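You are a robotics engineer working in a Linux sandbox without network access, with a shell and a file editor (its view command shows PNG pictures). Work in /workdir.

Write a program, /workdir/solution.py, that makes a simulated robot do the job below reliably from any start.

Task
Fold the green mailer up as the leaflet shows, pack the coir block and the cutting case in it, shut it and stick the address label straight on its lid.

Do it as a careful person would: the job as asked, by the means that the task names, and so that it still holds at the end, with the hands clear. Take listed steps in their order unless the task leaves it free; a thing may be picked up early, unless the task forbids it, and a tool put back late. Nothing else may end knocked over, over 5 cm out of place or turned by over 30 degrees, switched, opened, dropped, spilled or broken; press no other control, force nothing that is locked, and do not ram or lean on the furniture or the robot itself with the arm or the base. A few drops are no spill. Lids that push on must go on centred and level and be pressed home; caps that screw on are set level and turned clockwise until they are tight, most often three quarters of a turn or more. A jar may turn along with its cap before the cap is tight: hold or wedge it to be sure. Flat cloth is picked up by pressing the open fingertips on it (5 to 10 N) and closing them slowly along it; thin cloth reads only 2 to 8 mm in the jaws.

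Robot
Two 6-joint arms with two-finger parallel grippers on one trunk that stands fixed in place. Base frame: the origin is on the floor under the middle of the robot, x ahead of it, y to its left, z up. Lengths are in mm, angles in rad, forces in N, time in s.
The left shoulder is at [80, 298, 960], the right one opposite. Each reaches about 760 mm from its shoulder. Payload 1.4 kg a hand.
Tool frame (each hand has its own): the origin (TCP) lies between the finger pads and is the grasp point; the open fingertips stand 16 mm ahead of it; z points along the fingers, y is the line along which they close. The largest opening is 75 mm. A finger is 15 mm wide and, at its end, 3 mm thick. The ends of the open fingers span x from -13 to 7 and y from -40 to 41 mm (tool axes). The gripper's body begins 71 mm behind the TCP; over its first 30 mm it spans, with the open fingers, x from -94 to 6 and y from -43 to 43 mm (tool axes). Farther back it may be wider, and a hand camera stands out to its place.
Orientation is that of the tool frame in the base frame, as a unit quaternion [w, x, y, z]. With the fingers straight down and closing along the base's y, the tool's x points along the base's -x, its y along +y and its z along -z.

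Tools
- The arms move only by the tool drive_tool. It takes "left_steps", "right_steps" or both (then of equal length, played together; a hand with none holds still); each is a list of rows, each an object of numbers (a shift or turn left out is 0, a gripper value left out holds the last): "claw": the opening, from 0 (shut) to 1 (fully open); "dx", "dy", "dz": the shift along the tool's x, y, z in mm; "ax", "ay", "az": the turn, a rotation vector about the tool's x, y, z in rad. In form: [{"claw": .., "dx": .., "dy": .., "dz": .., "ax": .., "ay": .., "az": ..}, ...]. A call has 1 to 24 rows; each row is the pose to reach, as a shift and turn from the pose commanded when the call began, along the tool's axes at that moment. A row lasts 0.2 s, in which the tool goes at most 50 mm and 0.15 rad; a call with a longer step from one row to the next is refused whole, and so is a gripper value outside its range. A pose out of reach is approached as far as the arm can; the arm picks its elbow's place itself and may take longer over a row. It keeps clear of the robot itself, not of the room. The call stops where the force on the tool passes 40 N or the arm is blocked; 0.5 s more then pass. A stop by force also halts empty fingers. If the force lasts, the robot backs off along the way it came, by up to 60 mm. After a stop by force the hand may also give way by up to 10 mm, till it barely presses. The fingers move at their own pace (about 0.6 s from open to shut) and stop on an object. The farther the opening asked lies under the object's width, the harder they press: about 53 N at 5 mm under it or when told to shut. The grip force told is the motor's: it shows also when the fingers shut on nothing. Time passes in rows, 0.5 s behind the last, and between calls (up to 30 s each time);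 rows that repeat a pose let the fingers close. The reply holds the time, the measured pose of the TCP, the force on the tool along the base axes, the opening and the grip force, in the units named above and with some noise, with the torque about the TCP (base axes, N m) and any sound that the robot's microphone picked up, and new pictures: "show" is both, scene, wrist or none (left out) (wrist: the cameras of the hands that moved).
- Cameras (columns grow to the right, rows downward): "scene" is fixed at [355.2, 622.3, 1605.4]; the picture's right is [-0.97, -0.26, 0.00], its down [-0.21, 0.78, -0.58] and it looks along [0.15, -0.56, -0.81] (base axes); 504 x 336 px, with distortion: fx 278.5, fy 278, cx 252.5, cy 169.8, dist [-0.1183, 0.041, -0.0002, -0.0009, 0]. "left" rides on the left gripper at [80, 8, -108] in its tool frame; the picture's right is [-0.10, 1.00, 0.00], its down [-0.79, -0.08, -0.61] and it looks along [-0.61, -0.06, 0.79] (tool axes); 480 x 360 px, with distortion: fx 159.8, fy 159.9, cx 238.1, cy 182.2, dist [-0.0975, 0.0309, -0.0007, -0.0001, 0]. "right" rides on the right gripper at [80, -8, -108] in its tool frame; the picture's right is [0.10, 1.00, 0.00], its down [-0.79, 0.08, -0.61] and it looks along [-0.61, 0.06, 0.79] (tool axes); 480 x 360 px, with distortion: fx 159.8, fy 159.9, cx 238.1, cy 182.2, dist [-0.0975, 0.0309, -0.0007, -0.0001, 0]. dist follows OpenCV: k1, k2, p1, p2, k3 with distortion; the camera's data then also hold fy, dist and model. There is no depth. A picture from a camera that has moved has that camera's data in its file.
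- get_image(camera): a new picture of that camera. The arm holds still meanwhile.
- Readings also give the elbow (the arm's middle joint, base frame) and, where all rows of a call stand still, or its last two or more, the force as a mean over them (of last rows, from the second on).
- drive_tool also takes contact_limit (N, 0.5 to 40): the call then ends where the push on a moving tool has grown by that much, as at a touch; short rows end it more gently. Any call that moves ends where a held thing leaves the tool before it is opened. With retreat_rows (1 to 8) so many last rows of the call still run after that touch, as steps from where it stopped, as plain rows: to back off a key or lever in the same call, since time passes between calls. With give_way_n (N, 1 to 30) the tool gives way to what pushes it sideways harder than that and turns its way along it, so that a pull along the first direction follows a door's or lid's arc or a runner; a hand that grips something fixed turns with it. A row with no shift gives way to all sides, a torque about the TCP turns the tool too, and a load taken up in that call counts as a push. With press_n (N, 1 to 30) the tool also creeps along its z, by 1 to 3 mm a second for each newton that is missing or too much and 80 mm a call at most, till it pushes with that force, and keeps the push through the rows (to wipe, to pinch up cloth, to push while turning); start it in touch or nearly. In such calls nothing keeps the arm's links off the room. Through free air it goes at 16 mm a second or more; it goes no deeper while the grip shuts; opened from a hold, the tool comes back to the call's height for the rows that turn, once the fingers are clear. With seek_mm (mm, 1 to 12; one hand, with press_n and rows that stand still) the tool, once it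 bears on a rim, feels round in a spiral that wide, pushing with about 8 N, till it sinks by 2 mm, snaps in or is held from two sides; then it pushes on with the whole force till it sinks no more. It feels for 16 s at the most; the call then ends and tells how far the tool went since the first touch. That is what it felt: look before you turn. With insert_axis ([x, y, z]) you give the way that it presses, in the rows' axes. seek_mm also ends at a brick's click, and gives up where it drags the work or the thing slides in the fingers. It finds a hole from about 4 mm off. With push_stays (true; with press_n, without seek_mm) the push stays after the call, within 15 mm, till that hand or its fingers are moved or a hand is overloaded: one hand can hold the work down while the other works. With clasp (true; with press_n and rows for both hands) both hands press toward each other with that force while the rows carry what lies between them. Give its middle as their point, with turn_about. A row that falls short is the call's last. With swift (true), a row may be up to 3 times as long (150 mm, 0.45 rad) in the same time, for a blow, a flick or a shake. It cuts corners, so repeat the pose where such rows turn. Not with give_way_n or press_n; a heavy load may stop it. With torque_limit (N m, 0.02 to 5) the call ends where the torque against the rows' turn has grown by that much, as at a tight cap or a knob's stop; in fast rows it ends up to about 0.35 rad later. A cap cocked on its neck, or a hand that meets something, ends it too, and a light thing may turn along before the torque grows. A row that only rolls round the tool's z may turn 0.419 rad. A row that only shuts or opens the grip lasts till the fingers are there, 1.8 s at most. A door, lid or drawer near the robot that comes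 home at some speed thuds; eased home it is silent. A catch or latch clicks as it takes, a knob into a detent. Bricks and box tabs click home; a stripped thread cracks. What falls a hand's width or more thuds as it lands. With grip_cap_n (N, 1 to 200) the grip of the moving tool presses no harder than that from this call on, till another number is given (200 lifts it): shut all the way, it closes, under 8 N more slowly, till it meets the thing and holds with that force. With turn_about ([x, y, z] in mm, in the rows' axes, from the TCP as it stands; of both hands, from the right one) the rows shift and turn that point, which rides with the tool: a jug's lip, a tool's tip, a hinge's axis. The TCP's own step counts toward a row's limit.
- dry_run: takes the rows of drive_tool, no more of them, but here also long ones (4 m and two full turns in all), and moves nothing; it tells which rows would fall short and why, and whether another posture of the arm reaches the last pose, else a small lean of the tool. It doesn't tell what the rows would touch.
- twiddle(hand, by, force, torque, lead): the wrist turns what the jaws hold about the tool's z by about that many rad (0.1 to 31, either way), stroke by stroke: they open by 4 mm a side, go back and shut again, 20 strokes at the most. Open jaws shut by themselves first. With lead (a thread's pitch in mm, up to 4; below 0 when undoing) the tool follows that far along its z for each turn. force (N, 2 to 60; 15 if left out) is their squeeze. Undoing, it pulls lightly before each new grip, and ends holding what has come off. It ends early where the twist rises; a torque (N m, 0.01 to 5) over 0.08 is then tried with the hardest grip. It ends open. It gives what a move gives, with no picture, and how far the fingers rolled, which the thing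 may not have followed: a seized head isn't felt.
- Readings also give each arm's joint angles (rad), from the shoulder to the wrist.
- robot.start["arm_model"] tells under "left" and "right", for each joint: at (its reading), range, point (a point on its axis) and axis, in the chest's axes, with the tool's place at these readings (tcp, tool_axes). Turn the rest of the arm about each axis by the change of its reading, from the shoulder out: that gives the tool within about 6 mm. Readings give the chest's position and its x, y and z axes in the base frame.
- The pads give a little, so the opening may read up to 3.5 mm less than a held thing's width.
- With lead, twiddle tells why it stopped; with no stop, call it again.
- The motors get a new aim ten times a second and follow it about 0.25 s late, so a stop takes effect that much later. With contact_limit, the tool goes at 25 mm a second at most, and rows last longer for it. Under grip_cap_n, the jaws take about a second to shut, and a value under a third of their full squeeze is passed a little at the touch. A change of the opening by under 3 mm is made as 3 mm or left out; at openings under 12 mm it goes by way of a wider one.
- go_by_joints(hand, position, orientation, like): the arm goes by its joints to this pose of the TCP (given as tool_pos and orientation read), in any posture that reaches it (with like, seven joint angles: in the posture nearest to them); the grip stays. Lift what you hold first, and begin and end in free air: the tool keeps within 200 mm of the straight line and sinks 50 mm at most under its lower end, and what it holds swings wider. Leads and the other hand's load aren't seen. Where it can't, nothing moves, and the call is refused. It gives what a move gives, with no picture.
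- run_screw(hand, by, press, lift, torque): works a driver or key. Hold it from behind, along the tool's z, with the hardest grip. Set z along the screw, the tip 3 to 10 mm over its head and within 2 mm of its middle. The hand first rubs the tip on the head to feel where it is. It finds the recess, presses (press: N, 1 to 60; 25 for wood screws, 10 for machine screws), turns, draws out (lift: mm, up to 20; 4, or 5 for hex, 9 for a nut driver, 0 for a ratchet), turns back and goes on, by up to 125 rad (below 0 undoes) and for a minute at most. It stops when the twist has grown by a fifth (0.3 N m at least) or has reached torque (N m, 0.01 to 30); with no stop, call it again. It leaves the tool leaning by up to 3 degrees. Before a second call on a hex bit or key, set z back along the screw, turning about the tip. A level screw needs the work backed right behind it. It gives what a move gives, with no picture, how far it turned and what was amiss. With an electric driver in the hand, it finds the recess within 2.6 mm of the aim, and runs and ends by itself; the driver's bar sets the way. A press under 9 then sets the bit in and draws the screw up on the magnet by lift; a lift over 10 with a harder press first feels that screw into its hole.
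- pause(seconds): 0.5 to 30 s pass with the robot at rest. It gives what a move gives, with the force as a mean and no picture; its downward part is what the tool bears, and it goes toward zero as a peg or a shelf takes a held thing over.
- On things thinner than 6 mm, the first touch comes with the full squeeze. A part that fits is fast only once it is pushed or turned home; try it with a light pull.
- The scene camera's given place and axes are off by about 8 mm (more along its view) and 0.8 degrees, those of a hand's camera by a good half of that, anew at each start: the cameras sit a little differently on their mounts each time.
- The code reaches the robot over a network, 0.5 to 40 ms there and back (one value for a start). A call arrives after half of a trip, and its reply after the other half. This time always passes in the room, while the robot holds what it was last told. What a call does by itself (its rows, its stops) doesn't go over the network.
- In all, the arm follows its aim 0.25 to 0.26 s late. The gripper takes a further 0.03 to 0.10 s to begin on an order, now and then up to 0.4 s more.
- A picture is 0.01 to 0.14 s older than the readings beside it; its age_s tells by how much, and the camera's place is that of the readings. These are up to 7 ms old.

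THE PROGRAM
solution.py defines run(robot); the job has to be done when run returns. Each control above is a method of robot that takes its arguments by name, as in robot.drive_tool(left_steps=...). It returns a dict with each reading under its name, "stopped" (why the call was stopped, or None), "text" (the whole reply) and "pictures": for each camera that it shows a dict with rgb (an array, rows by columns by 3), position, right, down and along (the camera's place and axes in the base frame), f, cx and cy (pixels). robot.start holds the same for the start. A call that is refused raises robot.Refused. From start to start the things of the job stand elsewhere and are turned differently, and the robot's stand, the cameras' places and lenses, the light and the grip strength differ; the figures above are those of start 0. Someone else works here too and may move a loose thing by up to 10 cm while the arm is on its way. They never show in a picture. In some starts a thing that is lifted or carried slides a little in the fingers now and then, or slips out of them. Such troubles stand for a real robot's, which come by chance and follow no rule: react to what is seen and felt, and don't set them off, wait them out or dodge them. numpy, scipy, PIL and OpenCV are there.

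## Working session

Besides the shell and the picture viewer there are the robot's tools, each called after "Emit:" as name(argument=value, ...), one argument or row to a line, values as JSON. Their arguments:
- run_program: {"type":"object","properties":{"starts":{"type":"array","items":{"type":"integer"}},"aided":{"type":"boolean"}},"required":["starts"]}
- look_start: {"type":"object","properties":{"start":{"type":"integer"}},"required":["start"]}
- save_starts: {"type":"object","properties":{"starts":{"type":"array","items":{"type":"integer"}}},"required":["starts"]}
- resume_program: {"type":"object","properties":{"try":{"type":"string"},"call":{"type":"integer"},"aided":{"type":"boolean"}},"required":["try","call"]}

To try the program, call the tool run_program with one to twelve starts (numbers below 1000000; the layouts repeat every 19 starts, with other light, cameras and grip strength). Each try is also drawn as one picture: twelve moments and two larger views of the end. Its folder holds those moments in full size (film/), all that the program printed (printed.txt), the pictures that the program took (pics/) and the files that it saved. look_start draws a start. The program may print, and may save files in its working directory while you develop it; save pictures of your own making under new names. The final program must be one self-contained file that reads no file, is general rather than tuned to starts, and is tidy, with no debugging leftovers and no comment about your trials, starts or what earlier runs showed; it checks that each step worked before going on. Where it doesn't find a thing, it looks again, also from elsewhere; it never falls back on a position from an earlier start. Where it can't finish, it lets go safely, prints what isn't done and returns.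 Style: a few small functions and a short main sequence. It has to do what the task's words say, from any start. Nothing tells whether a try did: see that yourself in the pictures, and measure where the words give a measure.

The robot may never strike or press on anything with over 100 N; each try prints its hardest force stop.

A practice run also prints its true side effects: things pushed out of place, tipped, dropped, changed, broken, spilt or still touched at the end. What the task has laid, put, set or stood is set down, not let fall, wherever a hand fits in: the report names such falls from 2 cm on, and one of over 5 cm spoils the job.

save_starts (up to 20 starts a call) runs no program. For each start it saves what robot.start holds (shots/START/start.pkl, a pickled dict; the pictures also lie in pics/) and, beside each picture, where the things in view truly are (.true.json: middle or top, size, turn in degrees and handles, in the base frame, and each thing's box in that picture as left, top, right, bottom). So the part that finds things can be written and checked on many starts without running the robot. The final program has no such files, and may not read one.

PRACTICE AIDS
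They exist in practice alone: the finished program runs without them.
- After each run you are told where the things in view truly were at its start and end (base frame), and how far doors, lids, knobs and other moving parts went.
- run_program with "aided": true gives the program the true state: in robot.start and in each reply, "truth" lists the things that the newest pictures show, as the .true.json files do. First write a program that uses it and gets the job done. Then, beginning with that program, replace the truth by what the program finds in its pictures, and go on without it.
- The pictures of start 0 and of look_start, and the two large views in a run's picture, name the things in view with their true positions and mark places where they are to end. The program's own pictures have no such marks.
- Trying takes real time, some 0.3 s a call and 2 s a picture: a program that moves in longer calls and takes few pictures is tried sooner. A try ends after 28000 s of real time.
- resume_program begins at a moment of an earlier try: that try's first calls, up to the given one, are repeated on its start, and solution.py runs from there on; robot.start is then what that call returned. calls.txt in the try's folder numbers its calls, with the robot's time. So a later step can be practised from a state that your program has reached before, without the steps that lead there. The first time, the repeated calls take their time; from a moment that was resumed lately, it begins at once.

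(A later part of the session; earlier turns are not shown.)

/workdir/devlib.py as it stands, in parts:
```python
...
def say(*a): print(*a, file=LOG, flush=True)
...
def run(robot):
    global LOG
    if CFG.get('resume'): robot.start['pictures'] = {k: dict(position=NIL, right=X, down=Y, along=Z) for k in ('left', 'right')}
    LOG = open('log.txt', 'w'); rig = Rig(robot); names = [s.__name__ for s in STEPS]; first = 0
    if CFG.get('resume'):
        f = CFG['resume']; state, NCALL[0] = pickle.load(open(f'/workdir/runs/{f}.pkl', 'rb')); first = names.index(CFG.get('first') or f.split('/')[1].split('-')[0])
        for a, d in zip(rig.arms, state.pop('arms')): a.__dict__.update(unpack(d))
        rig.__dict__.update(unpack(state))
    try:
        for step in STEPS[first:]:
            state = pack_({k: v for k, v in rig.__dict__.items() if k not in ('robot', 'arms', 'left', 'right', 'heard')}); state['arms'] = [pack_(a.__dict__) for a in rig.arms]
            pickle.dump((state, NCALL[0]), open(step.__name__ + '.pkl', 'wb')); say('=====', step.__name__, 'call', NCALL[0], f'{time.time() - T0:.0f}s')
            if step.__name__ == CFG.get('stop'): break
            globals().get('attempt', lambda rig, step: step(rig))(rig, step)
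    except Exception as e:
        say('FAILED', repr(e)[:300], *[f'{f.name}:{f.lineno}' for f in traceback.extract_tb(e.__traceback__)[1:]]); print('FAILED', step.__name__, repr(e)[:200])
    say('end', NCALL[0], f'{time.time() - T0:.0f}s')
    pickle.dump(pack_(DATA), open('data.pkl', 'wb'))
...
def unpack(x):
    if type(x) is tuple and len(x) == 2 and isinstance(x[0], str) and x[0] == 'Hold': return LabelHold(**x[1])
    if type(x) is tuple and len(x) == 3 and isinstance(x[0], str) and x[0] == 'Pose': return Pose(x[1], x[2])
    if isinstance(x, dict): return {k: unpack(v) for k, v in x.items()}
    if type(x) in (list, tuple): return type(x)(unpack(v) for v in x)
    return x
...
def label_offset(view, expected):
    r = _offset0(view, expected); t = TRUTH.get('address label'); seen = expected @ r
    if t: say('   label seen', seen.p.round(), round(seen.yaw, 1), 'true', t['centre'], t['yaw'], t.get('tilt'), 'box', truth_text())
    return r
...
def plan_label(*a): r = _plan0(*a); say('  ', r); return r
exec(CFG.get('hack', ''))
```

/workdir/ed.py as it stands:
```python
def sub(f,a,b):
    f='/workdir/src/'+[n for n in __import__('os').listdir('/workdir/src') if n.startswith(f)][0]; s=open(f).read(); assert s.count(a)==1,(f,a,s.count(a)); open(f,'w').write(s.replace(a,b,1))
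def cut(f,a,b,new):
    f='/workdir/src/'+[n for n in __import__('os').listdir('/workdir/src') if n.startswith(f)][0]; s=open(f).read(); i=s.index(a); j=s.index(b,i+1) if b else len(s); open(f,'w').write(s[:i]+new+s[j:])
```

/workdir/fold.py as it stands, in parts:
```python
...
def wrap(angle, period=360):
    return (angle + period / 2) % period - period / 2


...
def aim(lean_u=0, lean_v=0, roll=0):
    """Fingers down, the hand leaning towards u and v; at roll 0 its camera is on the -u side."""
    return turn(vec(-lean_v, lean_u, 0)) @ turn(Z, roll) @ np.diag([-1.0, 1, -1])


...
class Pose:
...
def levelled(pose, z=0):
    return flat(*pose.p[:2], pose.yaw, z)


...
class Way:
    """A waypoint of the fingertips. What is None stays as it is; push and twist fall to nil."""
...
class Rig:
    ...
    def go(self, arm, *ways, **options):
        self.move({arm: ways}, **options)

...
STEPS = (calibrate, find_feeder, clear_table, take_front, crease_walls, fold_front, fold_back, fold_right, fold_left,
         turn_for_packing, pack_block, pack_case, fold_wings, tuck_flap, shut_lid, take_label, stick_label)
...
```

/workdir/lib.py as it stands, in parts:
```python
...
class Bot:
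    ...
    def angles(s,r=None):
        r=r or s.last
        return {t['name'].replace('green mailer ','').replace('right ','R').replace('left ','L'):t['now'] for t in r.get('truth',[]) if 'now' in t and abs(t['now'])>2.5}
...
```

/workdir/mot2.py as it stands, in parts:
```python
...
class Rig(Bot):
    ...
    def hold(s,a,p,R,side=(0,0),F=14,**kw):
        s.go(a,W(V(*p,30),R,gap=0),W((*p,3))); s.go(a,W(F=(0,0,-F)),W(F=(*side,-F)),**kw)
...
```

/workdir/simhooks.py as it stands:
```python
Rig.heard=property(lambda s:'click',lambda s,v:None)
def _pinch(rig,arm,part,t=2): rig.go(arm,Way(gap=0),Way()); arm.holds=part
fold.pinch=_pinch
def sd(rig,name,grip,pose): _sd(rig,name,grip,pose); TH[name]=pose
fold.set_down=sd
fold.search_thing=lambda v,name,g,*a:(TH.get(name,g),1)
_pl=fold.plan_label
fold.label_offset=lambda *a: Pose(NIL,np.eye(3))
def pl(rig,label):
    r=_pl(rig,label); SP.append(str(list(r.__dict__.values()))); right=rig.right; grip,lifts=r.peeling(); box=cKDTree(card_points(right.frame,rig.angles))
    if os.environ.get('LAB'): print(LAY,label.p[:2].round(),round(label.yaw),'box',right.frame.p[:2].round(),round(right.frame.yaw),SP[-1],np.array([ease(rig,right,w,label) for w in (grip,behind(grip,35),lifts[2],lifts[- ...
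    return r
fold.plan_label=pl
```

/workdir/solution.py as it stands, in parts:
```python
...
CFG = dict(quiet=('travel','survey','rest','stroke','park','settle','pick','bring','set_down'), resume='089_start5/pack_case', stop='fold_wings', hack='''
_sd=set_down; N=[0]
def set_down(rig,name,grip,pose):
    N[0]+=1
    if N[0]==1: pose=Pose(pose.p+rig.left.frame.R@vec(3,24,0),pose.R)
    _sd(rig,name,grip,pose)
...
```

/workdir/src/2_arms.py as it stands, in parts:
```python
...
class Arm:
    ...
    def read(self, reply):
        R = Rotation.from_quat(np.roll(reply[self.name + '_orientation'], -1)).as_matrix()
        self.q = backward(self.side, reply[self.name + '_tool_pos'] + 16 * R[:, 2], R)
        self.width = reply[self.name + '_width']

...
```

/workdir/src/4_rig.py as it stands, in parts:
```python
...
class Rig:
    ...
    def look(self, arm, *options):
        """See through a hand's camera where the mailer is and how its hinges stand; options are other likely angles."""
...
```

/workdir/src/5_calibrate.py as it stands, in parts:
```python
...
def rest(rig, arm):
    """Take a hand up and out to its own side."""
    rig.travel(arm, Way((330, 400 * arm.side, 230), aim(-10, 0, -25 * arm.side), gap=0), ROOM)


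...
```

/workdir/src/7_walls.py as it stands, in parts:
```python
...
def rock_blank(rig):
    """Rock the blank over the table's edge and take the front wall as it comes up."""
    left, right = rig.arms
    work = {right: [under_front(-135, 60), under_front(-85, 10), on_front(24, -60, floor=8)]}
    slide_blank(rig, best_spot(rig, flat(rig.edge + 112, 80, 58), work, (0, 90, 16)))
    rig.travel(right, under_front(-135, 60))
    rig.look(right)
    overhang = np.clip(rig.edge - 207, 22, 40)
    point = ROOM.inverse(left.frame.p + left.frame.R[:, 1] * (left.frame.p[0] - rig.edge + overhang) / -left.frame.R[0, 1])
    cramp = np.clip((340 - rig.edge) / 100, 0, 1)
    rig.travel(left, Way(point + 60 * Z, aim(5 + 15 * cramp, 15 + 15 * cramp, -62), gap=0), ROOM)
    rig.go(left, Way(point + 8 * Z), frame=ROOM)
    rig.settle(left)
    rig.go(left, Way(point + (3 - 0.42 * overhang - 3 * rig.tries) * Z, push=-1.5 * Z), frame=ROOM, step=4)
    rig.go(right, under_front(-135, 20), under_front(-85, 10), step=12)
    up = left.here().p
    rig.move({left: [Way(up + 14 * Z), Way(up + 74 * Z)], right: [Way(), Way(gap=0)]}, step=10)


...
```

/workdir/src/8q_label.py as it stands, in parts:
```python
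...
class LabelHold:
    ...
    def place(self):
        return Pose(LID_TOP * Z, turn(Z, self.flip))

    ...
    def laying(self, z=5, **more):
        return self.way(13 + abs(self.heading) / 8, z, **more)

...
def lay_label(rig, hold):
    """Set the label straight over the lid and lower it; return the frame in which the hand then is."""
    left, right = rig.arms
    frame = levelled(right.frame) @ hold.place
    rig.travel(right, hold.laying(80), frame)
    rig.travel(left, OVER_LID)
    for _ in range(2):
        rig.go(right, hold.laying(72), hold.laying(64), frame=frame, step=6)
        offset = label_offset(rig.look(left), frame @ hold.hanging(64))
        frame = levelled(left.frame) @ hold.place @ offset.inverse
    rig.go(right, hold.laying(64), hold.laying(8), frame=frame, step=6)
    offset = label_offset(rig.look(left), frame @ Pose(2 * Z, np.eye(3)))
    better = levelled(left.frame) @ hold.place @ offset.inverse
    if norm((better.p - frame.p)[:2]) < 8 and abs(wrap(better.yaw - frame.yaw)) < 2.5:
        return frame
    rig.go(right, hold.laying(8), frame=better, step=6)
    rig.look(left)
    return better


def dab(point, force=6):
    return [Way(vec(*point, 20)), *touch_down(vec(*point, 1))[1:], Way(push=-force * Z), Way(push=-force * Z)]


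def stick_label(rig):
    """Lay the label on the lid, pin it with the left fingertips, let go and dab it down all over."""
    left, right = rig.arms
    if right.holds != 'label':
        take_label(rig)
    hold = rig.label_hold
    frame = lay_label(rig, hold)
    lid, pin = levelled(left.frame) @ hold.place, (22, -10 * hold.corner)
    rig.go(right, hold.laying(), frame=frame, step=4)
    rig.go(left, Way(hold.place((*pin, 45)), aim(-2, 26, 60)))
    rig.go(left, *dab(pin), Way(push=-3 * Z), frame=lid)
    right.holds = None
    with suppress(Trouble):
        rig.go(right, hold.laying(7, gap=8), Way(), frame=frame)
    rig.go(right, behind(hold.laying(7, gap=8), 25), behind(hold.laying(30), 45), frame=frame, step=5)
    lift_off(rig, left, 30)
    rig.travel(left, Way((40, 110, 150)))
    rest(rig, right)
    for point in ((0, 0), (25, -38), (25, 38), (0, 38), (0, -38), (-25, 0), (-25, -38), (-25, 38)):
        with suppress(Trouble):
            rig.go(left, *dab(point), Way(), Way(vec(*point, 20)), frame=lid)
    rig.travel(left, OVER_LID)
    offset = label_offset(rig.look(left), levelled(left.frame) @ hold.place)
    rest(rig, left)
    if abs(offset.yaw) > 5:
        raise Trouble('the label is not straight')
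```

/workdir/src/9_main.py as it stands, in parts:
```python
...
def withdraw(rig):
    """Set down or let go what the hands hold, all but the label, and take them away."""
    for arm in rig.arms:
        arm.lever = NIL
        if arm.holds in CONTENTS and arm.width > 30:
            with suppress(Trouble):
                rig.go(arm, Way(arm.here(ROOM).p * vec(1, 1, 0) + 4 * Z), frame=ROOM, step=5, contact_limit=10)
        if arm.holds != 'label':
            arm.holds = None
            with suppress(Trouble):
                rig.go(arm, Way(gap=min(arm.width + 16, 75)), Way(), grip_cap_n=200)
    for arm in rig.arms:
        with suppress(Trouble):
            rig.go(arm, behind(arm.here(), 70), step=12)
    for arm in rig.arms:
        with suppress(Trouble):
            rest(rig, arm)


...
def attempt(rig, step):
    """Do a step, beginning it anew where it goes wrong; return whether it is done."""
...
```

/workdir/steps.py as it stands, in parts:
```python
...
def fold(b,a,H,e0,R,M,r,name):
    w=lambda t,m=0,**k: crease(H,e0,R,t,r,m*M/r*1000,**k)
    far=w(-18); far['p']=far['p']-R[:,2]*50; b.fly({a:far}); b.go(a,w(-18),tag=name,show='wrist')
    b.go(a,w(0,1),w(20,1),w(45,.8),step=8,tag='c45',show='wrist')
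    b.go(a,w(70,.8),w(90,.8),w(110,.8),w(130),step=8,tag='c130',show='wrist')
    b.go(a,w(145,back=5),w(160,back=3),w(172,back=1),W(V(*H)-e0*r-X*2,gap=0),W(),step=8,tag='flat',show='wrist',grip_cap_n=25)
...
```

```bash
cd /workdir && cat > tmp/e4.py <<'E'
from ed import *
sub('8p','''    rig.look(right)
    rest(rig, right)
    if rig.angles['right wing'] < 80:''','''    rig.look(right, {'right wing': 50})
    rest(rig, right)
    if rig.angles['right wing'] < 80 - 15 * rig.tries:''')
cut('8q','''    rig.go(right, hold.laying(64), hold.laying(8)''','def dab','''    with suppress(Trouble):                                  # from here on the label sticks
        rig.go(right, hold.laying(64), hold.laying(8), frame=frame, step=6)
        offset = label_offset(rig.look(left), frame @ Pose(2 * Z, np.eye(3)))
        better = levelled(left.frame) @ hold.place @ offset.inverse
        if norm((better.p - frame.p)[:2]) > 8 or abs(wrap(better.yaw - frame.yaw)) > 2.5:
            frame = better
            rig.go(right, hold.laying(8), frame=frame, step=6)
            rig.look(left)
    return frame


''')
sub('8q','''    rig.go(right, hold.laying(), frame=frame, step=4)
    rig.go(left, Way(hold.place((*pin, 45)), aim(-2, 26, 60)))
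    rig.go(left, *dab(pin), Way(push=-3 * Z), frame=lid)
''','''    with suppress(Trouble):
        rig.go(right, hold.laying(), frame=frame, step=4)
        rig.go(left, Way(hold.place((*pin, 45)), aim(-2, 26, 60)))
        rig.go(left, *dab(pin), Way(push=-3 * Z), frame=lid)
''')
s=open('devlib.py').read()
s=s.replace("rig.__dict__.update(unpack(state))","a0, d0 = rig.angles, rig.doubts; rig.__dict__.update(unpack(state)); rig.angles, rig.doubts = {**a0, **rig.angles}, {**d0, **rig.doubts}")
s=s.replace("for step in STEPS[first:]:","for step in list(STEPS)[first:]:")
s=s.replace("            globals().get('attempt', lambda rig, step: step(rig))(rig, step)","            if not attempt(rig, step): say('GAVE UP'); print('GAVE UP', step.__name__); break")
s=s.replace("exec(CFG.get('hack', ''))","""_withdraw0 = withdraw
def withdraw(rig):
    e = sys.exc_info()[1]; say('TROUBLE', str(e)[:120], *[f'{f.name}:{f.lineno}' for f in traceback.extract_tb(e.__traceback__)[1:] if f.name[0] != '_']); _withdraw0(rig)
exec(CFG.get('hack', ''))""")
open('devlib.py','w').write(s)
E
PYTHONPATH=. python3 tmp/e4.py; sed -n '70,100p' sim.py
```

```text
    for k in CONTENTS: TH[k]=flat(*T[k]['centre'][:2],T[k]['yaw'])
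    t=T['address label']; TH['label']=flat(*t['centre'][:2],t['yaw']+90,75); rng=np.random.default_rng(LAY+int(os.environ.get('SEED',0))*100); SP.clear()
    for a in rig.arms:
        a.offset=rng.normal(size=6)*vec(.01,.01,.01,.055,.03,.045)*float(os.environ.get('OFF',1)); m=vec(450,150*a.side,800); a.shift=m-forward(a.side,backward(a.side,m,aim())+a.offset)[0]
    ON[0]=False; [rest(rig,a) for a in rig.arms]
    try:
        for s in STEPS[1:]:
            ON[0]|=len(args)<2 or s.__name__==args[1]; s(rig)
    except Trouble as e:
        import traceback; print(LAY,'TROUBLE',e,[f'{f.name}:{f.lineno}' for f in traceback.extract_tb(e.__traceback__)[1:4]])
    if V or os.environ.get('SP'): print(LAY,EDGE[LAY],*SP)
if not V:
    for k,v in WORST.items(): print(*k,*v[:9])
```

```bash
cd /workdir && sed -i 's/for s in STEPS\[1:\]/for s in list(STEPS)[1:]/' sim.py && cat >> simhooks.py <<'E'
_li=fold.look_inside
def li(rig,name,place): _li(rig,name,place); return None
fold.look_inside=li
E
./b '' && (timeout 560 ./sim.py 0,1,2,3,4,5,6,7,8,9 clear_table 2>&1 | cut -c1-150 | grep -E 'TROUBLE|Error|File|look_inside|tuck|fold_ears|fold_wings' | head -30 & timeout 560 ./sim.py 10,11,12,13,14,15,16,17,18 clear_table 2>&1 | cut -c1-150 | grep -E 'TROUBLE|Error|File|look_inside|tuck|fold_ears|fold_wings' | head -30; wait)
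```

```text
bend_flap:1659<tuck_flap:1677 gap 10:22 11:22 12:22 13:22 14:22 15:22 16:22 17:22 18:22
bend_flap:1659<tuck_flap:1678 gap 10:18 11:18 12:18 13:18 14:18 15:18 16:18 17:18 18:18
bend_flap:1659<tuck_flap:1679 gap 10:19 11:19 12:19 13:19 14:19 15:19 16:19 17:19 18:19
tuck_flap:1680<shut_lid:1691 gap 10:21 11:21 12:21 13:21 14:21 15:21 16:21 17:21 18:21
bend_flap:1659<tuck_flap:1677 gap 0:22 1:22 2:22 3:22 4:22 5:22 6:22 7:22 8:22
bend_flap:1659<tuck_flap:1678 gap 0:18 1:18 2:18 3:18 4:18 5:18 6:18 7:18 8:18
bend_flap:1659<tuck_flap:1679 gap 0:19 1:19 2:19 3:19 4:19 5:19 6:19 7:19 8:19
tuck_flap:1680<shut_lid:1691 gap 0:21 1:21 2:21 3:21 4:21 5:21 6:21 7:21 8:21
```

Emit:
run_program(
  starts=[0,9,10,11,12,13,14,15,16,17,18,1],
  aided=true,
)

```text
start 0: the program ran to its end; ended at 845 s after 406 calls; force stops 0; side effects: none; picture: runs/091_start0/film.png
truly, at the start (base frame, mm): green mailer middle [463.0, 121.0, 736.0], turned -82.0 degrees; coir block middle [461.0, 426.0, 743.0], turned -86.0 degrees; green mailer inside top [467.0, 121.0, 738.0], turned -82.0 degrees; cutting case middle [566.0, 416.0, 743.0], turned 76.0 degrees; address label middle [530.0, -239.0, 810.0], turned -115.0 degrees; green mailer right front ear middle [399.0, -3.0, 736.0], turned to -0.0 degrees (shut 90.0, open 0.0); green mailer front wall middle [383.0, 110.0, 736.0], turned to 0.0 degrees (shut 90.0, open 0.0); green mailer right outer wall middle [480.0, -3.0, 736.0], turned to -0.0 degrees (shut 90.0, open 0.0); green mailer left front ear middle [369.0, 224.0, 736.0], turned to -0.0 degrees (shut 90.0, open 0.0); green mailer right wall top middle [484.0, -36.0, 736.0], turned to -0.0 degrees (shut 90.0, open 0.0); green mailer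 right inner wall middle [488.0, -68.0, 736.0], turned to -0.0 degrees (shut 90.0, open 0.0); green mailer left wall top middle [442.0, 278.0, 736.0], turned to -0.0 degrees (shut 90.0, open 0.0); green mailer left inner wall middle [438.0, 310.0, 736.0], turned to -0.0 degrees (shut 90.0, open 0.0); green mailer left outer wall middle [446.0, 245.0, 736.0], turned to -0.0 degrees (shut 90.0, open 0.0); green mailer right back ear middle [557.0, 18.0, 736.0], turned to 0.0 degrees (shut 90.0, open 0.0); green mailer left back ear middle [527.0, 245.0, 736.0], turned to 0.0 degrees (shut 90.0, open 0.0)
truly, at the end (base frame, mm): green mailer inside top [508.0, -51.0, 738.0], turned -86.0 degrees; address label middle [502.0, -51.0, 795.0], turned -86.0 degrees; label feeder middle [573.0, -259.0, 772.0], turned -115.0 degrees; green mailer right wall top middle [511.0, -144.0, 796.0], turned to 89.2 degrees (shut 90.0, open 0.0); green mailer right front ear middle [481.0, -146.0, 765.0], turned to 89.4 degrees (shut 90.0, open 0.0); green mailer right outer wall middle [511.0, -147.0, 766.0], turned to 89.5 degrees (shut 90.0, open 0.0); green mailer right inner wall middle [510.0, -140.0, 767.0], turned to 90.1 degrees (shut 90.0, open 0.0); green mailer right lid wing middle [511.0, -134.0, 772.0], turned to 93.5 degrees (shut 90.0, open 0.0); green mailer front wall middle [452.0, -56.0, 766.0], turned to 89.3 degrees (shut 90.0, open 0.0); green mailer tuck flap middle [455.0, -55.0, 765.0], turned to 88.1 degrees (shut 90.0, open 0.0); green mailer lid middle [504.0, -52.0, 793.0], turned to 91.5 degrees (shut 90.0, open 0.0); green mailer left wall top middle [496.0, 41.0, 796.0], turned to 85.0 degrees (shut 90.0, open 0.0); green mailer left front ear middle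 [467.0, 38.0, 765.0], turned to 89.4 degrees (shut 90.0, open 0.0); green mailer left outer wall middle [496.0, 44.0, 766.0], turned to 89.5 degrees (shut 90.0, open 0.0)
truly, parts that move: green mailer right front ear turns from 90 (shut) to 0 (open) degrees: -0 at the start, -29.8 to 154.7 on the way, 89.4 at the end; green mailer front wall turns from 90 (shut) to 0 (open) degrees: 0 at the start, 0 to 149.2 on the way, 89.3 at the end; green mailer right outer wall turns from 90 (shut) to 0 (open) degrees: -0 at the start, -0.9 to 90.4 on the way, 89.5 at the end; green mailer left front ear turns from 90 (shut) to 0 (open) degrees: -0 at the start, -29.8 to 155.5 on the way, 89.4 at the end; green mailer right wall top turns from 90 (shut) to 0 (open) degrees: -0 at the start, -0 to 98.3 on the way, 89.2 at the end; green mailer right inner wall turns from 90 (shut) to 0 (open) degrees: -0 at the start, -0 to 110.8 on the way, 90.1 at the end; green mailer left wall top turns from 90 (shut) to 0 (open) degrees: -0 at the start, -4.3 to 99.3 on the way, 85 at the end; green mailer left inner wall turns from 90 (shut) to 0 (open) degrees: -0 at the start, -2.8 to 110.2 on the way, 94.3 at the end
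clear_table: stopped in row 1 (left hand): the held thing left the tool; the commanded pose is now the measured one

start 9: the program ran to its end; ended at 801 s after 387 calls; force stops 0; side effects: none; picture: runs/091_start9/film.png
truly, at the start (base frame, mm): green mailer middle [451.0, -16.0, 736.0], turned -31.0 degrees; coir block middle [349.0, 460.0, 743.0], turned 127.0 degrees; green mailer inside top [453.0, -13.0, 738.0], turned -31.0 degrees; cutting case middle [415.0, 337.0, 743.0], turned 20.0 degrees; address label middle [329.0, -313.0, 810.0], turned -102.0 degrees; green mailer left front ear middle [311.0, -25.0, 736.0], turned to -0.0 degrees (shut 90.0, open 0.0); green mailer left outer wall middle [344.0, 49.0, 736.0], turned to -0.0 degrees (shut 90.0, open 0.0); green mailer left wall top middle [315.0, 66.0, 736.0], turned to -0.0 degrees (shut 90.0, open 0.0); green mailer left inner wall middle [288.0, 82.0, 736.0], turned to -0.0 degrees (shut 90.0, open 0.0); green mailer front wall middle [409.0, -85.0, 736.0], turned to 0.0 degrees (shut 90.0, open 0.0); green mailer left back ear middle [394.0, 111.0, 736.0], turned to 0.0 degrees (shut 90.0, open 0.0); green mailer left lid wing middle [443.0, 176.0, 736.0], turned to 0.0 degrees (shut 90.0, open 0.0); green mailer back wall middle [493.0, 53.0, 736.0], turned to -0.0 degrees (shut 90.0, open 0.0); green mailer right front ear middle [508.0, -144.0, 736.0], turned to -0.0 degrees (shut 90.0, open 0.0); label feeder middle [376.0, -323.0, 772.0], turned -102.0 degrees; green mailer right outer wall middle [558.0, -81.0, 736.0], turned to -0.0 degrees (shut 90.0, open 0.0)
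truly, at the end (base frame, mm): green mailer middle [491.0, -95.0, 736.0], turned -101.0 degrees; green mailer inside top [494.0, -96.0, 738.0], turned -101.0 degrees; cutting case middle [478.0, -93.0, 763.0], turned 73.0 degrees; address label middle [329.0, -313.0, 810.0], turned -102.0 degrees; label feeder middle [376.0, -323.0, 772.0], turned -102.0 degrees; green mailer right lid wing middle [505.0, -184.0, 846.0], turned to 91.4 degrees (shut 90.0, open 0.0); green mailer right wall top middle [472.0, -186.0, 796.0], turned to 89.1 degrees (shut 90.0, open 0.0); green mailer right outer wall middle [472.0, -190.0, 766.0], turned to 89.5 degrees (shut 90.0, open 0.0); green mailer right inner wall middle [473.0, -183.0, 767.0], turned to 90.2 degrees (shut 90.0, open 0.0); green mailer tuck flap middle [545.0, -106.0, 921.0], turned to -0.8 degrees (shut 90.0, open 0.0); green mailer lid middle [542.0, -106.0, 845.0], turned to -1.9 degrees (shut 90.0, open 0.0); green mailer front wall middle [440.0, -85.0, 766.0], turned to 89.5 degrees (shut 90.0, open 0.0); green mailer back wall middle [541.0, -105.0, 766.0], turned to 90.2 degrees (shut 90.0, open 0.0)
truly, parts that move: green mailer left front ear turns from 90 (shut) to 0 (open) degrees: -0 at the start, -33.1 to 156.9 on the way, 89.4 at the end; green mailer left outer wall turns from 90 (shut) to 0 (open) degrees: -0 at the start, -5.2 to 90.4 on the way, 89.5 at the end; green mailer left wall top turns from 90 (shut) to 0 (open) degrees: -0 at the start, -4.8 to 99.4 on the way, 84.9 at the end; green mailer left inner wall turns from 90 (shut) to 0 (open) degrees: -0 at the start, -4.7 to 109.9 on the way, 94.4 at the end; green mailer front wall turns from 90 (shut) to 0 (open) degrees: 0 at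 the start, 0 to 149.9 on the way, 89.5 at the end; green mailer left back ear turns from 90 (shut) to 0 (open) degrees: 0 at the start, -6.1 to 154.4 on the way, 89.4 at the end; green mailer left lid wing turns from 90 (shut) to 0 (open) degrees: 0 at the start, 0 to 172 on the way, 103.6 at the end; green mailer back wall turns from 90 (shut) to 0 (open) degrees: -0 at the start, -0 to 138.7 on the way, 90.2 at the end
fold_wings: the right wing did not stay in
fold_wings: the lid is not in the left hand
fold_wings: the lid is not in the left hand
fold_wings: the lid is not in the left hand
fold_wings: the lid is not in the left hand
GAVE UP fold_wings

start 10: the program ran to its end; ended at 835 s after 394 calls; force stops 0; side effects: none; picture: runs/091_start10/film.png
truly, at the start (base frame, mm): green mailer middle [379.0, 11.0, 736.0], turned -122.0 degrees; coir block middle [319.0, 303.0, 743.0], turned 48.0 degrees; green mailer inside top [382.0, 9.0, 738.0], turned -122.0 degrees; cutting case middle [476.0, 376.0, 743.0], turned 69.0 degrees; address label middle [463.0, -340.0, 810.0], turned -95.0 degrees; green mailer left front ear middle [371.0, 151.0, 736.0], turned to -0.0 degrees (shut 90.0, open 0.0); green mailer left wall top middle [462.0, 146.0, 736.0], turned to -0.0 degrees (shut 90.0, open 0.0); green mailer left outer wall middle [445.0, 118.0, 736.0], turned to -0.0 degrees (shut 90.0, open 0.0); green mailer left inner wall middle [479.0, 173.0, 736.0], turned to -0.0 degrees (shut 90.0, open 0.0); green mailer front wall middle [310.0, 54.0, 736.0], turned to 0.0 degrees (shut 90.0, open 0.0); label feeder middle [511.0, -344.0, 772.0], turned -95.0 degrees; green mailer left back ear middle [507.0, 68.0, 736.0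], turned to 0.0 degrees (shut 90.0, open 0.0); green mailer back wall middle [448.0, -31.0, 736.0], turned to -0.0 degrees (shut 90.0, open 0.0); green mailer right front ear middle [251.0, -45.0, 736.0], turned to -0.0 degrees (shut 90.0, open 0.0); green mailer right inner wall middle [279.0, -151.0, 736.0], turned to 0.0 degrees (shut 90.0, open 0.0); green mailer left lid wing middle [571.0, 17.0, 736.0], turned to 0.0 degrees (shut 90.0, open 0.0)
truly, at the end (base frame, mm): green mailer inside top [485.0, -29.0, 738.0], turned -90.0 degrees; address label middle [481.0, -28.0, 795.0], turned -88.0 degrees; label feeder middle [511.0, -344.0, 772.0], turned -95.0 degrees; green mailer right wall top middle [482.0, -122.0, 796.0], turned to 86.6 degrees (shut 90.0, open 0.0); green mailer right front ear middle [452.0, -122.0, 765.0], turned to 89.4 degrees (shut 90.0, open 0.0); green mailer right outer wall middle [482.0, -125.0, 766.0], turned to 89.5 degrees (shut 90.0, open 0.0); green mailer right inner wall middle [482.0, -118.0, 767.0], turned to 92.7 degrees (shut 90.0, open 0.0); green mailer right lid wing middle [483.0, -113.0, 772.0], turned to 90.6 degrees (shut 90.0, open 0.0); green mailer left wall top middle [481.0, 63.0, 796.0], turned to 86.6 degrees (shut 90.0, open 0.0); green mailer left front ear middle [451.0, 63.0, 765.0], turned to 89.4 degrees (shut 90.0, open 0.0); green mailer left outer wall middle [481.0, 67.0, 766.0], turned to 89.5 degrees (shut 90.0, open 0.0); green mailer left inner wall middle [481.0, 60.0, 767.0], turned to 92.7 degrees (shut 90.0, open 0.0); green mailer front wall middle [429.0, -30.0, 766.0], turned to 89.3 degrees (shut 90.0, open 0.0); green mailer tuck flap middle [432.0, -30.0, 765.0], turned to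 88.1 degrees (shut 90.0, open 0.0); green mailer lid middle [482.0, -29.0, 793.0], turned to 91.5 degrees (shut 90.0, open 0.0)
truly, parts that move: green mailer left front ear turns from 90 (shut) to 0 (open) degrees: -0 at the start, -29.1 to 155.2 on the way, 89.4 at the end; green mailer left wall top turns from 90 (shut) to 0 (open) degrees: -0 at the start, -5.3 to 99.4 on the way, 86.6 at the end; green mailer left outer wall turns from 90 (shut) to 0 (open) degrees: -0 at the start, -6.7 to 90.4 on the way, 89.5 at the end; green mailer left inner wall turns from 90 (shut) to 0 (open) degrees: -0 at the start, -2.6 to 108.6 on the way, 92.7 at the end; green mailer front wall turns from 90 (shut) to 0 (open) degrees: 0 at the start, 0 to 149 on the way, 89.3 at the end; green mailer left back ear turns from 90 (shut) to 0 (open) degrees: 0 at the start, -6 to 153.3 on the way, 89.5 at the end; green mailer back wall turns from 90 (shut) to 0 (open) degrees: -0 at the start, -0 to 138.7 on the way, 91.2 at the end; green mailer right front ear turns from 90 (shut) to 0 (open) degrees: -0 at the start, -29.1 to 154.9 on the way, 89.4 at the end

start 11: the program ran to its end; ended at 919 s after 425 calls; force stops 1, the hardest at 40 N; side effects: swap label is still touched; picture: runs/091_start11/film.png
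truly, at the start (base frame, mm): green mailer middle [405.0, 69.0, 736.0], turned -94.0 degrees; coir block middle [408.0, 389.0, 743.0], turned 51.0 degrees; green mailer inside top [409.0, 69.0, 738.0], turned -94.0 degrees; cutting case middle [583.0, 403.0, 743.0], turned 32.0 degrees; address label middle [457.0, -289.0, 810.0], turned -53.0 degrees; green mailer right front ear middle [317.0, -39.0, 736.0], turned to -0.0 degrees (shut 90.0, open 0.0); green mailer left front ear middle [335.0, 190.0, 736.0], turned to -0.0 degrees (shut 90.0, open 0.0); green mailer right outer wall middle [396.0, -56.0, 736.0], turned to -0.0 degrees (shut 90.0, open 0.0); green mailer right wall top middle [393.0, -89.0, 736.0], turned to -0.0 degrees (shut 90.0, open 0.0); green mailer right inner wall middle [391.0, -121.0, 736.0], turned to -0.0 degrees (shut 90.0, open 0.0); green mailer front wall middle [325.0, 75.0, 736.0], turned to 0.0 degrees (shut 90.0, open 0.0); green mailer left wall top middle [418.0, 227.0, 736.0], turned to -0.0 degrees (shut 90.0, open 0.0); green mailer left inner wall middle [420.0, 259.0, 736.0], turned to -0.0 degrees (shut 90.0, open 0.0); green mailer left outer wall middle [415.0, 194.0, 736.0], turned to -0.0 degrees (shut 90.0, open 0.0); green mailer right back ear middle [476.0, -52.0, 736.0], turned to 0.0 degrees (shut 90.0, open 0.0); green mailer left back ear middle [494.0, 177.0, 736.0], turned to 0.0 degrees (shut 90.0, open 0.0)
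truly, at the end (base frame, mm): address label middle [344.0, -397.0, 927.0], turned -148.0 degrees; green mailer back wall middle [351.0, -344.0, 843.0], turned to 89.7 degrees (shut 90.0, open 0.0); green mailer lid middle [287.0, -371.0, 816.0], turned to 45.4 degrees (shut 90.0, open 0.0); green mailer right lid wing middle [331.0, -444.0, 799.0], turned to 91.1 degrees (shut 90.0, open 0.0); green mailer right wall top middle [353.0, -444.0, 795.0], turned to 86.8 degrees (shut 90.0, open 0.0); green mailer right outer wall middle [381.0, -436.0, 791.0], turned to 89.5 degrees (shut 90.0, open 0.0); green mailer left wall top middle [282.0, -273.0, 795.0], turned to 90.8 degrees (shut 90.0, open 0.0); green mailer left outer wall middle [307.0, -258.0, 791.0], turned to 89.5 degrees (shut 90.0, open 0.0); label feeder middle [496.0, -260.0, 772.0], turned -53.0 degrees
truly, parts that move: green mailer right front ear turns from 90 (shut) to 0 (open) degrees: -0 at the start, -29.3 to 151.6 on the way, 89.4 at the end; green mailer left front ear turns from 90 (shut) to 0 (open) degrees: -0 at the start, -29.3 to 154.9 on the way, 89.4 at the end; green mailer right outer wall turns from 90 (shut) to 0 (open) degrees: -0 at the start, -0.2 to 90.4 on the way, 89.5 at the end; green mailer right wall top turns from 90 (shut) to 0 (open) degrees: -0 at the start, -0 to 98.1 on the way, 86.8 at the end; green mailer right inner wall turns from 90 (shut) to 0 (open) degrees: -0 at the start, -0 to 111.4 on the way, 92.5 at the end; green mailer front wall turns from 90 (shut) to 0 (open) degrees: 0 at the start, 0 to 149 on the way, 89.4 at the end; green mailer left wall top turns from 90 (shut) to 0 (open) degrees: -0 at the start, -4.8 to 99.3 on the way, 90.8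 at the end; green mailer left inner wall turns from 90 (shut) to 0 (open) degrees: -0 at the start, -3 to 111.7 on the way, 88.5 at the end
stick_label: the right arm cannot reach [412.  47. 810.]
stick_label: the mailer was not seen
stick_label: the mailer was not seen
stick_label: the mailer was not seen
stick_label: the mailer was not seen
GAVE UP stick_label

start 12: the program ran to its end; ended at 929 s after 439 calls; force stops 1, the hardest at 40 N; side effects: none; picture: runs/091_start12/film.png
truly, at the start (base frame, mm): green mailer middle [511.0, 2.0, 736.0], turned 100.0 degrees; coir block middle [403.0, 390.0, 743.0], turned -118.0 degrees; green mailer inside top [507.0, 1.0, 738.0], turned 100.0 degrees; cutting case middle [617.0, 352.0, 743.0], turned 128.0 degrees; address label middle [502.0, -316.0, 810.0], turned -115.0 degrees; green mailer tuck flap middle [278.0, -40.0, 736.0], turned to -0.0 degrees (shut 90.0, open 0.0); green mailer left lid wing middle [371.0, -131.0, 736.0], turned to 0.0 degrees (shut 90.0, open 0.0); green mailer lid middle [353.0, -26.0, 736.0], turned to -0.0 degrees (shut 90.0, open 0.0); green mailer back wall middle [431.0, -12.0, 736.0], turned to -0.0 degrees (shut 90.0, open 0.0); green mailer left back ear middle [453.0, -125.0, 736.0], turned to 0.0 degrees (shut 90.0, open 0.0); green mailer right lid wing middle [334.0, 78.0, 736.0], turned to 0.0 degrees (shut 90.0, open 0.0); green mailer right back ear middle [412.0, 101.0, 736.0], turned to 0.0 degrees (shut 90.0, open 0.0); green mailer left outer wall middle [533.0, -122.0, 736.0], turned to -0.0 degrees (shut 90.0, open 0.0); green mailer left wall top middle [538.0, -154.0, 736.0], turned to -0.0 degrees (shut 90.0, open 0.0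); green mailer left inner wall middle [544.0, -186.0, 736.0], turned to -0.0 degrees (shut 90.0, open 0.0); green mailer right outer wall middle [489.0, 125.0, 736.0], turned to -0.0 degrees (shut 90.0, open 0.0)
truly, at the end (base frame, mm): green mailer inside top [481.0, -6.0, 738.0], turned -78.0 degrees; address label middle [481.0, -6.0, 795.0], turned -81.0 degrees; label feeder middle [546.0, -336.0, 772.0], turned -115.0 degrees; green mailer left wall top middle [458.0, 84.0, 796.0], turned to 87.3 degrees (shut 90.0, open 0.0); green mailer left outer wall middle [457.0, 87.0, 766.0], turned to 89.5 degrees (shut 90.0, open 0.0); green mailer left inner wall middle [458.0, 80.0, 767.0], turned to 92.0 degrees (shut 90.0, open 0.0); green mailer right wall top middle [497.0, -97.0, 796.0], turned to 84.7 degrees (shut 90.0, open 0.0); green mailer right outer wall middle [498.0, -101.0, 766.0], turned to 89.5 degrees (shut 90.0, open 0.0); green mailer right inner wall middle [497.0, -94.0, 767.0], turned to 94.5 degrees (shut 90.0, open 0.0); green mailer right lid wing middle [497.0, -89.0, 772.0], turned to 91.8 degrees (shut 90.0, open 0.0)
truly, parts that move: green mailer tuck flap turns from 90 (shut) to 0 (open) degrees: -0 at the start, -6.1 to 132 on the way, 88.1 at the end; green mailer left lid wing turns from 90 (shut) to 0 (open) degrees: 0 at the start, 0 to 172 on the way, 103.3 at the end; green mailer lid turns from 90 (shut) to 0 (open) degrees: -0 at the start, -14.2 to 91.5 on the way, 91.5 at the end; green mailer back wall turns from 90 (shut) to 0 (open) degrees: -0 at the start, -0 to 138.5 on the way, 91.2 at the end; green mailer left back ear turns from 90 (shut) to 0 (open) degrees: 0 at the start, -5.7 to 157 on the way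, 89.5 at the end; green mailer right lid wing turns from 90 (shut) to 0 (open) degrees: 0 at the start, 0 to 160.7 on the way, 91.8 at the end; green mailer right back ear turns from 90 (shut) to 0 (open) degrees: 0 at the start, -1.2 to 156.8 on the way, 89.5 at the end; green mailer left outer wall turns from 90 (shut) to 0 (open) degrees: -0 at the start, -4.6 to 90.4 on the way, 89.5 at the end
clear_table: the coir block is not in the hand
stick_label: the mailer was not seen

start 13: the program ran to its end; ended at 825 s after 391 calls; force stops 0; side effects: none; picture: runs/091_start13/film.png
truly, at the start (base frame, mm): green mailer middle [500.0, 85.0, 736.0], turned 61.0 degrees; coir block middle [432.0, 473.0, 743.0], turned 22.0 degrees; green mailer inside top [496.0, 87.0, 738.0], turned 61.0 degrees; cutting case middle [640.0, 396.0, 743.0], turned 90.0 degrees; address label middle [433.0, -247.0, 810.0], turned -113.0 degrees; green mailer left lid wing middle [308.0, 68.0, 736.0], turned to 0.0 degrees (shut 90.0, open 0.0); green mailer left back ear middle [375.0, 22.0, 736.0], turned to 0.0 degrees (shut 90.0, open 0.0); green mailer right lid wing middle [409.0, 255.0, 736.0], turned to 0.0 degrees (shut 90.0, open 0.0); green mailer left inner wall middle [409.0, -82.0, 736.0], turned to -0.0 degrees (shut 90.0, open 0.0); green mailer left wall top middle [424.0, -54.0, 736.0], turned to -0.0 degrees (shut 90.0, open 0.0); green mailer tuck flap middle [292.0, 198.0, 736.0], turned to -0.0 degrees (shut 90.0, open 0.0); green mailer left outer wall middle [440.0, -25.0, 736.0], turned to -0.0 degrees (shut 90.0, open 0.0); green mailer lid middle [359.0, 161.0, 736.0], turned to -0.0 degrees (shut 90.0, open 0.0); green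 mailer right back ear middle [485.0, 224.0, 736.0], turned to 0.0 degrees (shut 90.0, open 0.0); green mailer back wall middle [429.0, 124.0, 736.0], turned to -0.0 degrees (shut 90.0, open 0.0); green mailer left front ear middle [515.0, -54.0, 736.0], turned to -0.0 degrees (shut 90.0, open 0.0)
truly, at the end (base frame, mm): green mailer inside top [484.0, -28.0, 738.0], turned -89.0 degrees; address label middle [479.0, -29.0, 795.0], turned -90.0 degrees; label feeder middle [477.0, -266.0, 772.0], turned -112.0 degrees; green mailer right wall top middle [482.0, -120.0, 796.0], turned to 89.2 degrees (shut 90.0, open 0.0); green mailer right outer wall middle [482.0, -124.0, 766.0], turned to 89.5 degrees (shut 90.0, open 0.0); green mailer right inner wall middle [482.0, -117.0, 767.0], turned to 90.1 degrees (shut 90.0, open 0.0); green mailer right lid wing middle [483.0, -111.0, 772.0], turned to 93.3 degrees (shut 90.0, open 0.0); green mailer left wall top middle [478.0, 65.0, 796.0], turned to 85.1 degrees (shut 90.0, open 0.0); green mailer left front ear middle [449.0, 64.0, 765.0], turned to 89.4 degrees (shut 90.0, open 0.0); green mailer left outer wall middle [478.0, 68.0, 766.0], turned to 89.5 degrees (shut 90.0, open 0.0); green mailer left inner wall middle [478.0, 61.0, 767.0], turned to 94.2 degrees (shut 90.0, open 0.0); green mailer front wall middle [428.0, -29.0, 766.0], turned to 89.3 degrees (shut 90.0, open 0.0); green mailer tuck flap middle [431.0, -29.0, 765.0], turned to 88.1 degrees (shut 90.0, open 0.0); green mailer lid middle [481.0, -28.0, 793.0], turned to 91.5 degrees (shut 90.0, open 0.0)
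truly, parts that move: green mailer left lid wing turns from 90 (shut) to 0 (open) degrees: 0 at the start, 0 to 172 on the way, 103.3 at the end; green mailer left back ear turns from 90 (shut) to 0 (open) degrees: 0 at the start, -6.4 to 155.8 on the way, 89.5 at the end; green mailer right lid wing turns from 90 (shut) to 0 (open) degrees: 0 at the start, 0 to 158.7 on the way, 93.3 at the end; green mailer left inner wall turns from 90 (shut) to 0 (open) degrees: -0 at the start, -3.7 to 109.1 on the way, 94.2 at the end; green mailer left wall top turns from 90 (shut) to 0 (open) degrees: -0 at the start, -3.9 to 99.2 on the way, 85.1 at the end; green mailer tuck flap turns from 90 (shut) to 0 (open) degrees: -0 at the start, -6.3 to 133.5 on the way, 88.1 at the end; green mailer left outer wall turns from 90 (shut) to 0 (open) degrees: -0 at the start, -3.8 to 90.4 on the way, 89.5 at the end; green mailer lid turns from 90 (shut) to 0 (open) degrees: -0 at the start, -14.3 to 91.5 on the way, 91.5 at the end

start 14: the program ran to its end; ended at 876 s after 424 calls; force stops 0; side effects: none; picture: runs/091_start14/film.png
truly, at the start (base frame, mm): green mailer middle [436.0, -30.0, 736.0], turned -145.0 degrees; coir block middle [404.0, 190.0, 743.0], turned 94.0 degrees; green mailer inside top [439.0, -33.0, 738.0], turned -145.0 degrees; cutting case middle [535.0, 277.0, 743.0], turned 58.0 degrees; address label middle [434.0, -366.0, 810.0], turned -96.0 degrees; green mailer right inner wall middle [281.0, -140.0, 736.0], turned to -0.0 degrees (shut 90.0, open 0.0); green mailer right wall top middle [307.0, -121.0, 736.0], turned to -0.0 degrees (shut 90.0, open 0.0); green mailer right front ear middle [296.0, -31.0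, 736.0], turned to -0.0 degrees (shut 90.0, open 0.0); green mailer right outer wall middle [334.0, -102.0, 736.0], turned to -0.0 degrees (shut 90.0, open 0.0); green mailer front wall middle [390.0, 36.0, 736.0], turned to 0.0 degrees (shut 90.0, open 0.0); green mailer right back ear middle [388.0, -161.0, 736.0], turned to 0.0 degrees (shut 90.0, open 0.0); green mailer left front ear middle [484.0, 101.0, 736.0], turned to -0.0 degrees (shut 90.0, open 0.0); green mailer back wall middle [483.0, -96.0, 736.0], turned to -0.0 degrees (shut 90.0, open 0.0); green mailer right lid wing middle [442.0, -222.0, 736.0], turned to 0.0 degrees (shut 90.0, open 0.0); green mailer left outer wall middle [539.0, 42.0, 736.0], turned to -0.0 degrees (shut 90.0, open 0.0); green mailer left wall top middle [566.0, 61.0, 736.0], turned to -0.0 degrees (shut 90.0, open 0.0)
truly, at the end (base frame, mm): green mailer middle [491.0, -86.0, 736.0], turned -94.0 degrees; coir block middle [479.0, -94.0, 746.0], turned -101.0 degrees; green mailer inside top [495.0, -86.0, 738.0], turned -94.0 degrees; cutting case middle [475.0, -82.0, 763.0], turned 76.0 degrees; address label middle [434.0, -366.0, 810.0], turned -96.0 degrees; label feeder middle [481.0, -371.0, 772.0], turned -96.0 degrees; green mailer right lid wing middle [516.0, -172.0, 846.0], turned to 92.1 degrees (shut 90.0, open 0.0); green mailer right wall top middle [484.0, -179.0, 796.0], turned to 86.6 degrees (shut 90.0, open 0.0); green mailer right outer wall middle [484.0, -182.0, 766.0], turned to 89.5 degrees (shut 90.0, open 0.0); green mailer right inner wall middle [485.0, -175.0, 767.0], turned to 92.7 degrees (shut 90.0, open 0.0); green mailer tuck flap middle [545.0, -90.0, 921.0], turned to 0.2 degrees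 (shut 90.0, open 0.0); green mailer front wall middle [439.0, -83.0, 766.0], turned to 89.6 degrees (shut 90.0, open 0.0); green mailer lid middle [543.0, -90.0, 845.0], turned to -1.8 degrees (shut 90.0, open 0.0); green mailer back wall middle [542.0, -90.0, 766.0], turned to 90.4 degrees (shut 90.0, open 0.0)
truly, parts that move: green mailer right inner wall turns from 90 (shut) to 0 (open) degrees: -0 at the start, -0 to 110.7 on the way, 92.7 at the end; green mailer right wall top turns from 90 (shut) to 0 (open) degrees: -0 at the start, -0 to 94.9 on the way, 86.6 at the end; green mailer right front ear turns from 90 (shut) to 0 (open) degrees: -0 at the start, -28.1 to 153.9 on the way, 89.4 at the end; green mailer right outer wall turns from 90 (shut) to 0 (open) degrees: -0 at the start, -0 to 90.4 on the way, 89.5 at the end; green mailer front wall turns from 90 (shut) to 0 (open) degrees: 0 at the start, 0 to 148.8 on the way, 89.6 at the end; green mailer right back ear turns from 90 (shut) to 0 (open) degrees: 0 at the start, -1.2 to 157 on the way, 89.4 at the end; green mailer left front ear turns from 90 (shut) to 0 (open) degrees: -0 at the start, -28.1 to 155.3 on the way, 89.4 at the end; green mailer back wall turns from 90 (shut) to 0 (open) degrees: -0 at the start, -0 to 139.3 on the way, 90.4 at the end
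fold_wings: the right wing did not stay in
fold_wings: the lid is not in the left hand
fold_wings: the lid is not in the left hand
fold_wings: the lid is not in the left hand
fold_wings: the lid is not in the left hand
GAVE UP fold_wings

start 15: the program ran to its end; ended at 557 s after 254 calls; force stops 0; side effects: none; picture: runs/091_start15/film.png
truly, at the start (base frame, mm): green mailer middle [359.0, 78.0, 736.0], turned -86.0 degrees; coir block middle [344.0, 369.0, 743.0], turned 162.0 degrees; green mailer inside top [363.0, 78.0, 738.0], turned -86.0 degrees; cutting case middle [474.0, 422.0, 743.0], turned -11.0 degrees; address label middle [342.0, -303.0, 810.0], turned -108.0 degrees; label feeder middle [387.0, -318.0, 772.0], turned -108.0 degrees; green mailer left inner wall middle [345.0, 268.0, 736.0], turned to -0.0 degrees (shut 90.0, open 0.0); green mailer left wall top middle [347.0, 236.0, 736.0], turned to -0.0 degrees (shut 90.0, open 0.0); green mailer left outer wall middle [350.0, 203.0, 736.0], turned to -0.0 degrees (shut 90.0, open 0.0); green mailer left front ear middle [271.0, 187.0, 736.0], turned to -0.0 degrees (shut 90.0, open 0.0); green mailer left back ear middle [430.0, 199.0, 736.0], turned to 0.0 degrees (shut 90.0, open 0.0); green mailer left lid wing middle [511.0, 196.0, 736.0], turned to 0.0 degrees (shut 90.0, open 0.0); green mailer front wall middle [278.0, 72.0, 736.0], turned to 0.0 degrees (shut 90.0, open 0.0); green mailer back wall middle [440.0, 84.0, 736.0], turned to -0.0 degrees (shut 90.0, open 0.0); green mailer lid middle [519.0, 90.0, 736.0], turned to -0.0 degrees (shut 90.0, open 0.0); green mailer tuck flap middle [594.0, 96.0, 736.0], turned to -0.0 degrees (shut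 90.0, open 0.0)
truly, at the end (base frame, mm): green mailer middle [321.0, 0.0, 784.0], turned -65.0 degrees; coir block middle [372.0, 501.0, 743.0], turned -89.0 degrees; green mailer inside top [323.0, 1.0, 781.0], turned -65.0 degrees; cutting case middle [470.0, 501.0, 743.0], turned 90.0 degrees; address label middle [342.0, -303.0, 810.0], turned -108.0 degrees; label feeder middle [387.0, -318.0, 772.0], turned -108.0 degrees; green mailer left inner wall middle [243.0, 173.0, 785.0], turned to 0.6 degrees (shut 90.0, open 0.0); green mailer right inner wall middle [401.0, -173.0, 785.0], turned to -0.4 degrees (shut 90.0, open 0.0); green mailer left front ear middle [271.0, 103.0, 854.0], turned to -12.2 degrees (shut 90.0, open 0.0); green mailer left wall top middle [255.0, 144.0, 785.0], turned to 0.6 degrees (shut 90.0, open 0.0); green mailer right wall top middle [388.0, -144.0, 785.0], turned to -0.5 degrees (shut 90.0, open 0.0); green mailer left outer wall middle [268.0, 114.0, 785.0], turned to 1.2 degrees (shut 90.0, open 0.0); green mailer left lid wing middle [393.0, 150.0, 737.0], turned to 0.3 degrees (shut 90.0, open 0.0); green mailer right outer wall middle [374.0, -114.0, 785.0], turned to 0.4 degrees (shut 90.0, open 0.0); green mailer right front ear middle [375.0, -77.0, 834.0], turned to 88.7 degrees (shut 90.0, open 0.0); green mailer left back ear middle [315.0, 124.0, 737.0], turned to 1.1 degrees (shut 90.0, open 0.0)
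truly, parts that move: green mailer left inner wall turns from 90 (shut) to 0 (open) degrees: -0 at the start, -2.9 to 1 on the way, 0.6 at the end; green mailer left wall top turns from 90 (shut) to 0 (open) degrees: -0 at the start, -4 to 1.3 on the way, 0.6 at the end; green mailer left outer wall turns from 90 (shut) to 0 (open) degrees: -0 at the start, -6.2 to 2.4 on the way, 1.2 at the end; green mailer left front ear turns from 90 (shut) to 0 (open) degrees: -0 at the start, -29.6 to -0 on the way, -12.2 at the end; green mailer left back ear turns from 90 (shut) to 0 (open) degrees: 0 at the start, -6.1 to 1.1 on the way, 1.1 at the end; green mailer left lid wing turns from 90 (shut) to 0 (open) degrees: 0 at the start, 0 to 0.4 on the way, 0.3 at the end; green mailer front wall turns from 90 (shut) to 0 (open) degrees: 0 at the start, 0 to 149.1 on the way, 70.6 at the end; green mailer back wall turns from 90 (shut) to 0 (open) degrees: -0 at the start, -0 to 138.7 on the way, 67.4 at the end
fold_right_side: stopped in row 3 (right hand): the arm was blocked; the commanded pose is now the measured one
fold_right_side: the mailer was not seen
fold_right_side: the mailer was not seen
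fold_right_side: the mailer was not seen
fold_right_side: the mailer was not seen
GAVE UP fold_right_side

start 16: the program ran to its end; ended at 827 s after 389 calls; force stops 0; side effects: none; picture: runs/091_start16/film.png
truly, at the start (base frame, mm): green mailer middle [471.0, 53.0, 736.0], turned -121.0 degrees; coir block middle [455.0, 328.0, 743.0], turned 13.0 degrees; green mailer inside top [474.0, 51.0, 738.0], turned -121.0 degrees; cutting case middle [596.0, 289.0, 743.0], turned -45.0 degrees; address label middle [543.0, -332.0, 810.0], turned -60.0 degrees; green mailer right inner wall middle [371.0, -109.0, 736.0], turned to -0.0 degrees (shut 90.0, open 0.0); green mailer right wall top middle [388.0, -82.0, 736.0], turned to -0.0 degrees (shut 90.0, open 0.0); green mailer left front ear middle [463.0, 193.0, 736.0], turned to -0.0 degrees (shut 90.0, open 0.0); green mailer right outer wall middle [405.0, -54.0, 736.0], turned to -0.0 degrees (shut 90.0, open 0.0); green mailer right front ear middle [343.0, -4.0, 736.0], turned to -0.0 degrees (shut 90.0, open 0.0); green mailer front wall middle [402.0, 95.0, 736.0], turned to 0.0 degrees (shut 90.0, open 0.0); green mailer right back ear middle [479.0, -86.0, 736.0], turned to 0.0 degrees (shut 90.0, open 0.0); green mailer left outer wall middle [536.0, 160.0, 736.0], turned to -0.0 degrees (shut 90.0, open 0.0); green mailer left wall top middle [553.0, 188.0, 736.0], turned to -0.0 degrees (shut 90.0, open 0.0); green mailer left inner wall middle [570.0, 215.0, 736.0], turned to -0.0 degrees (shut 90.0, open 0.0); green mailer right lid wing middle [553.0, -121.0, 736.0], turned to 0.0 degrees (shut 90.0, open 0.0)
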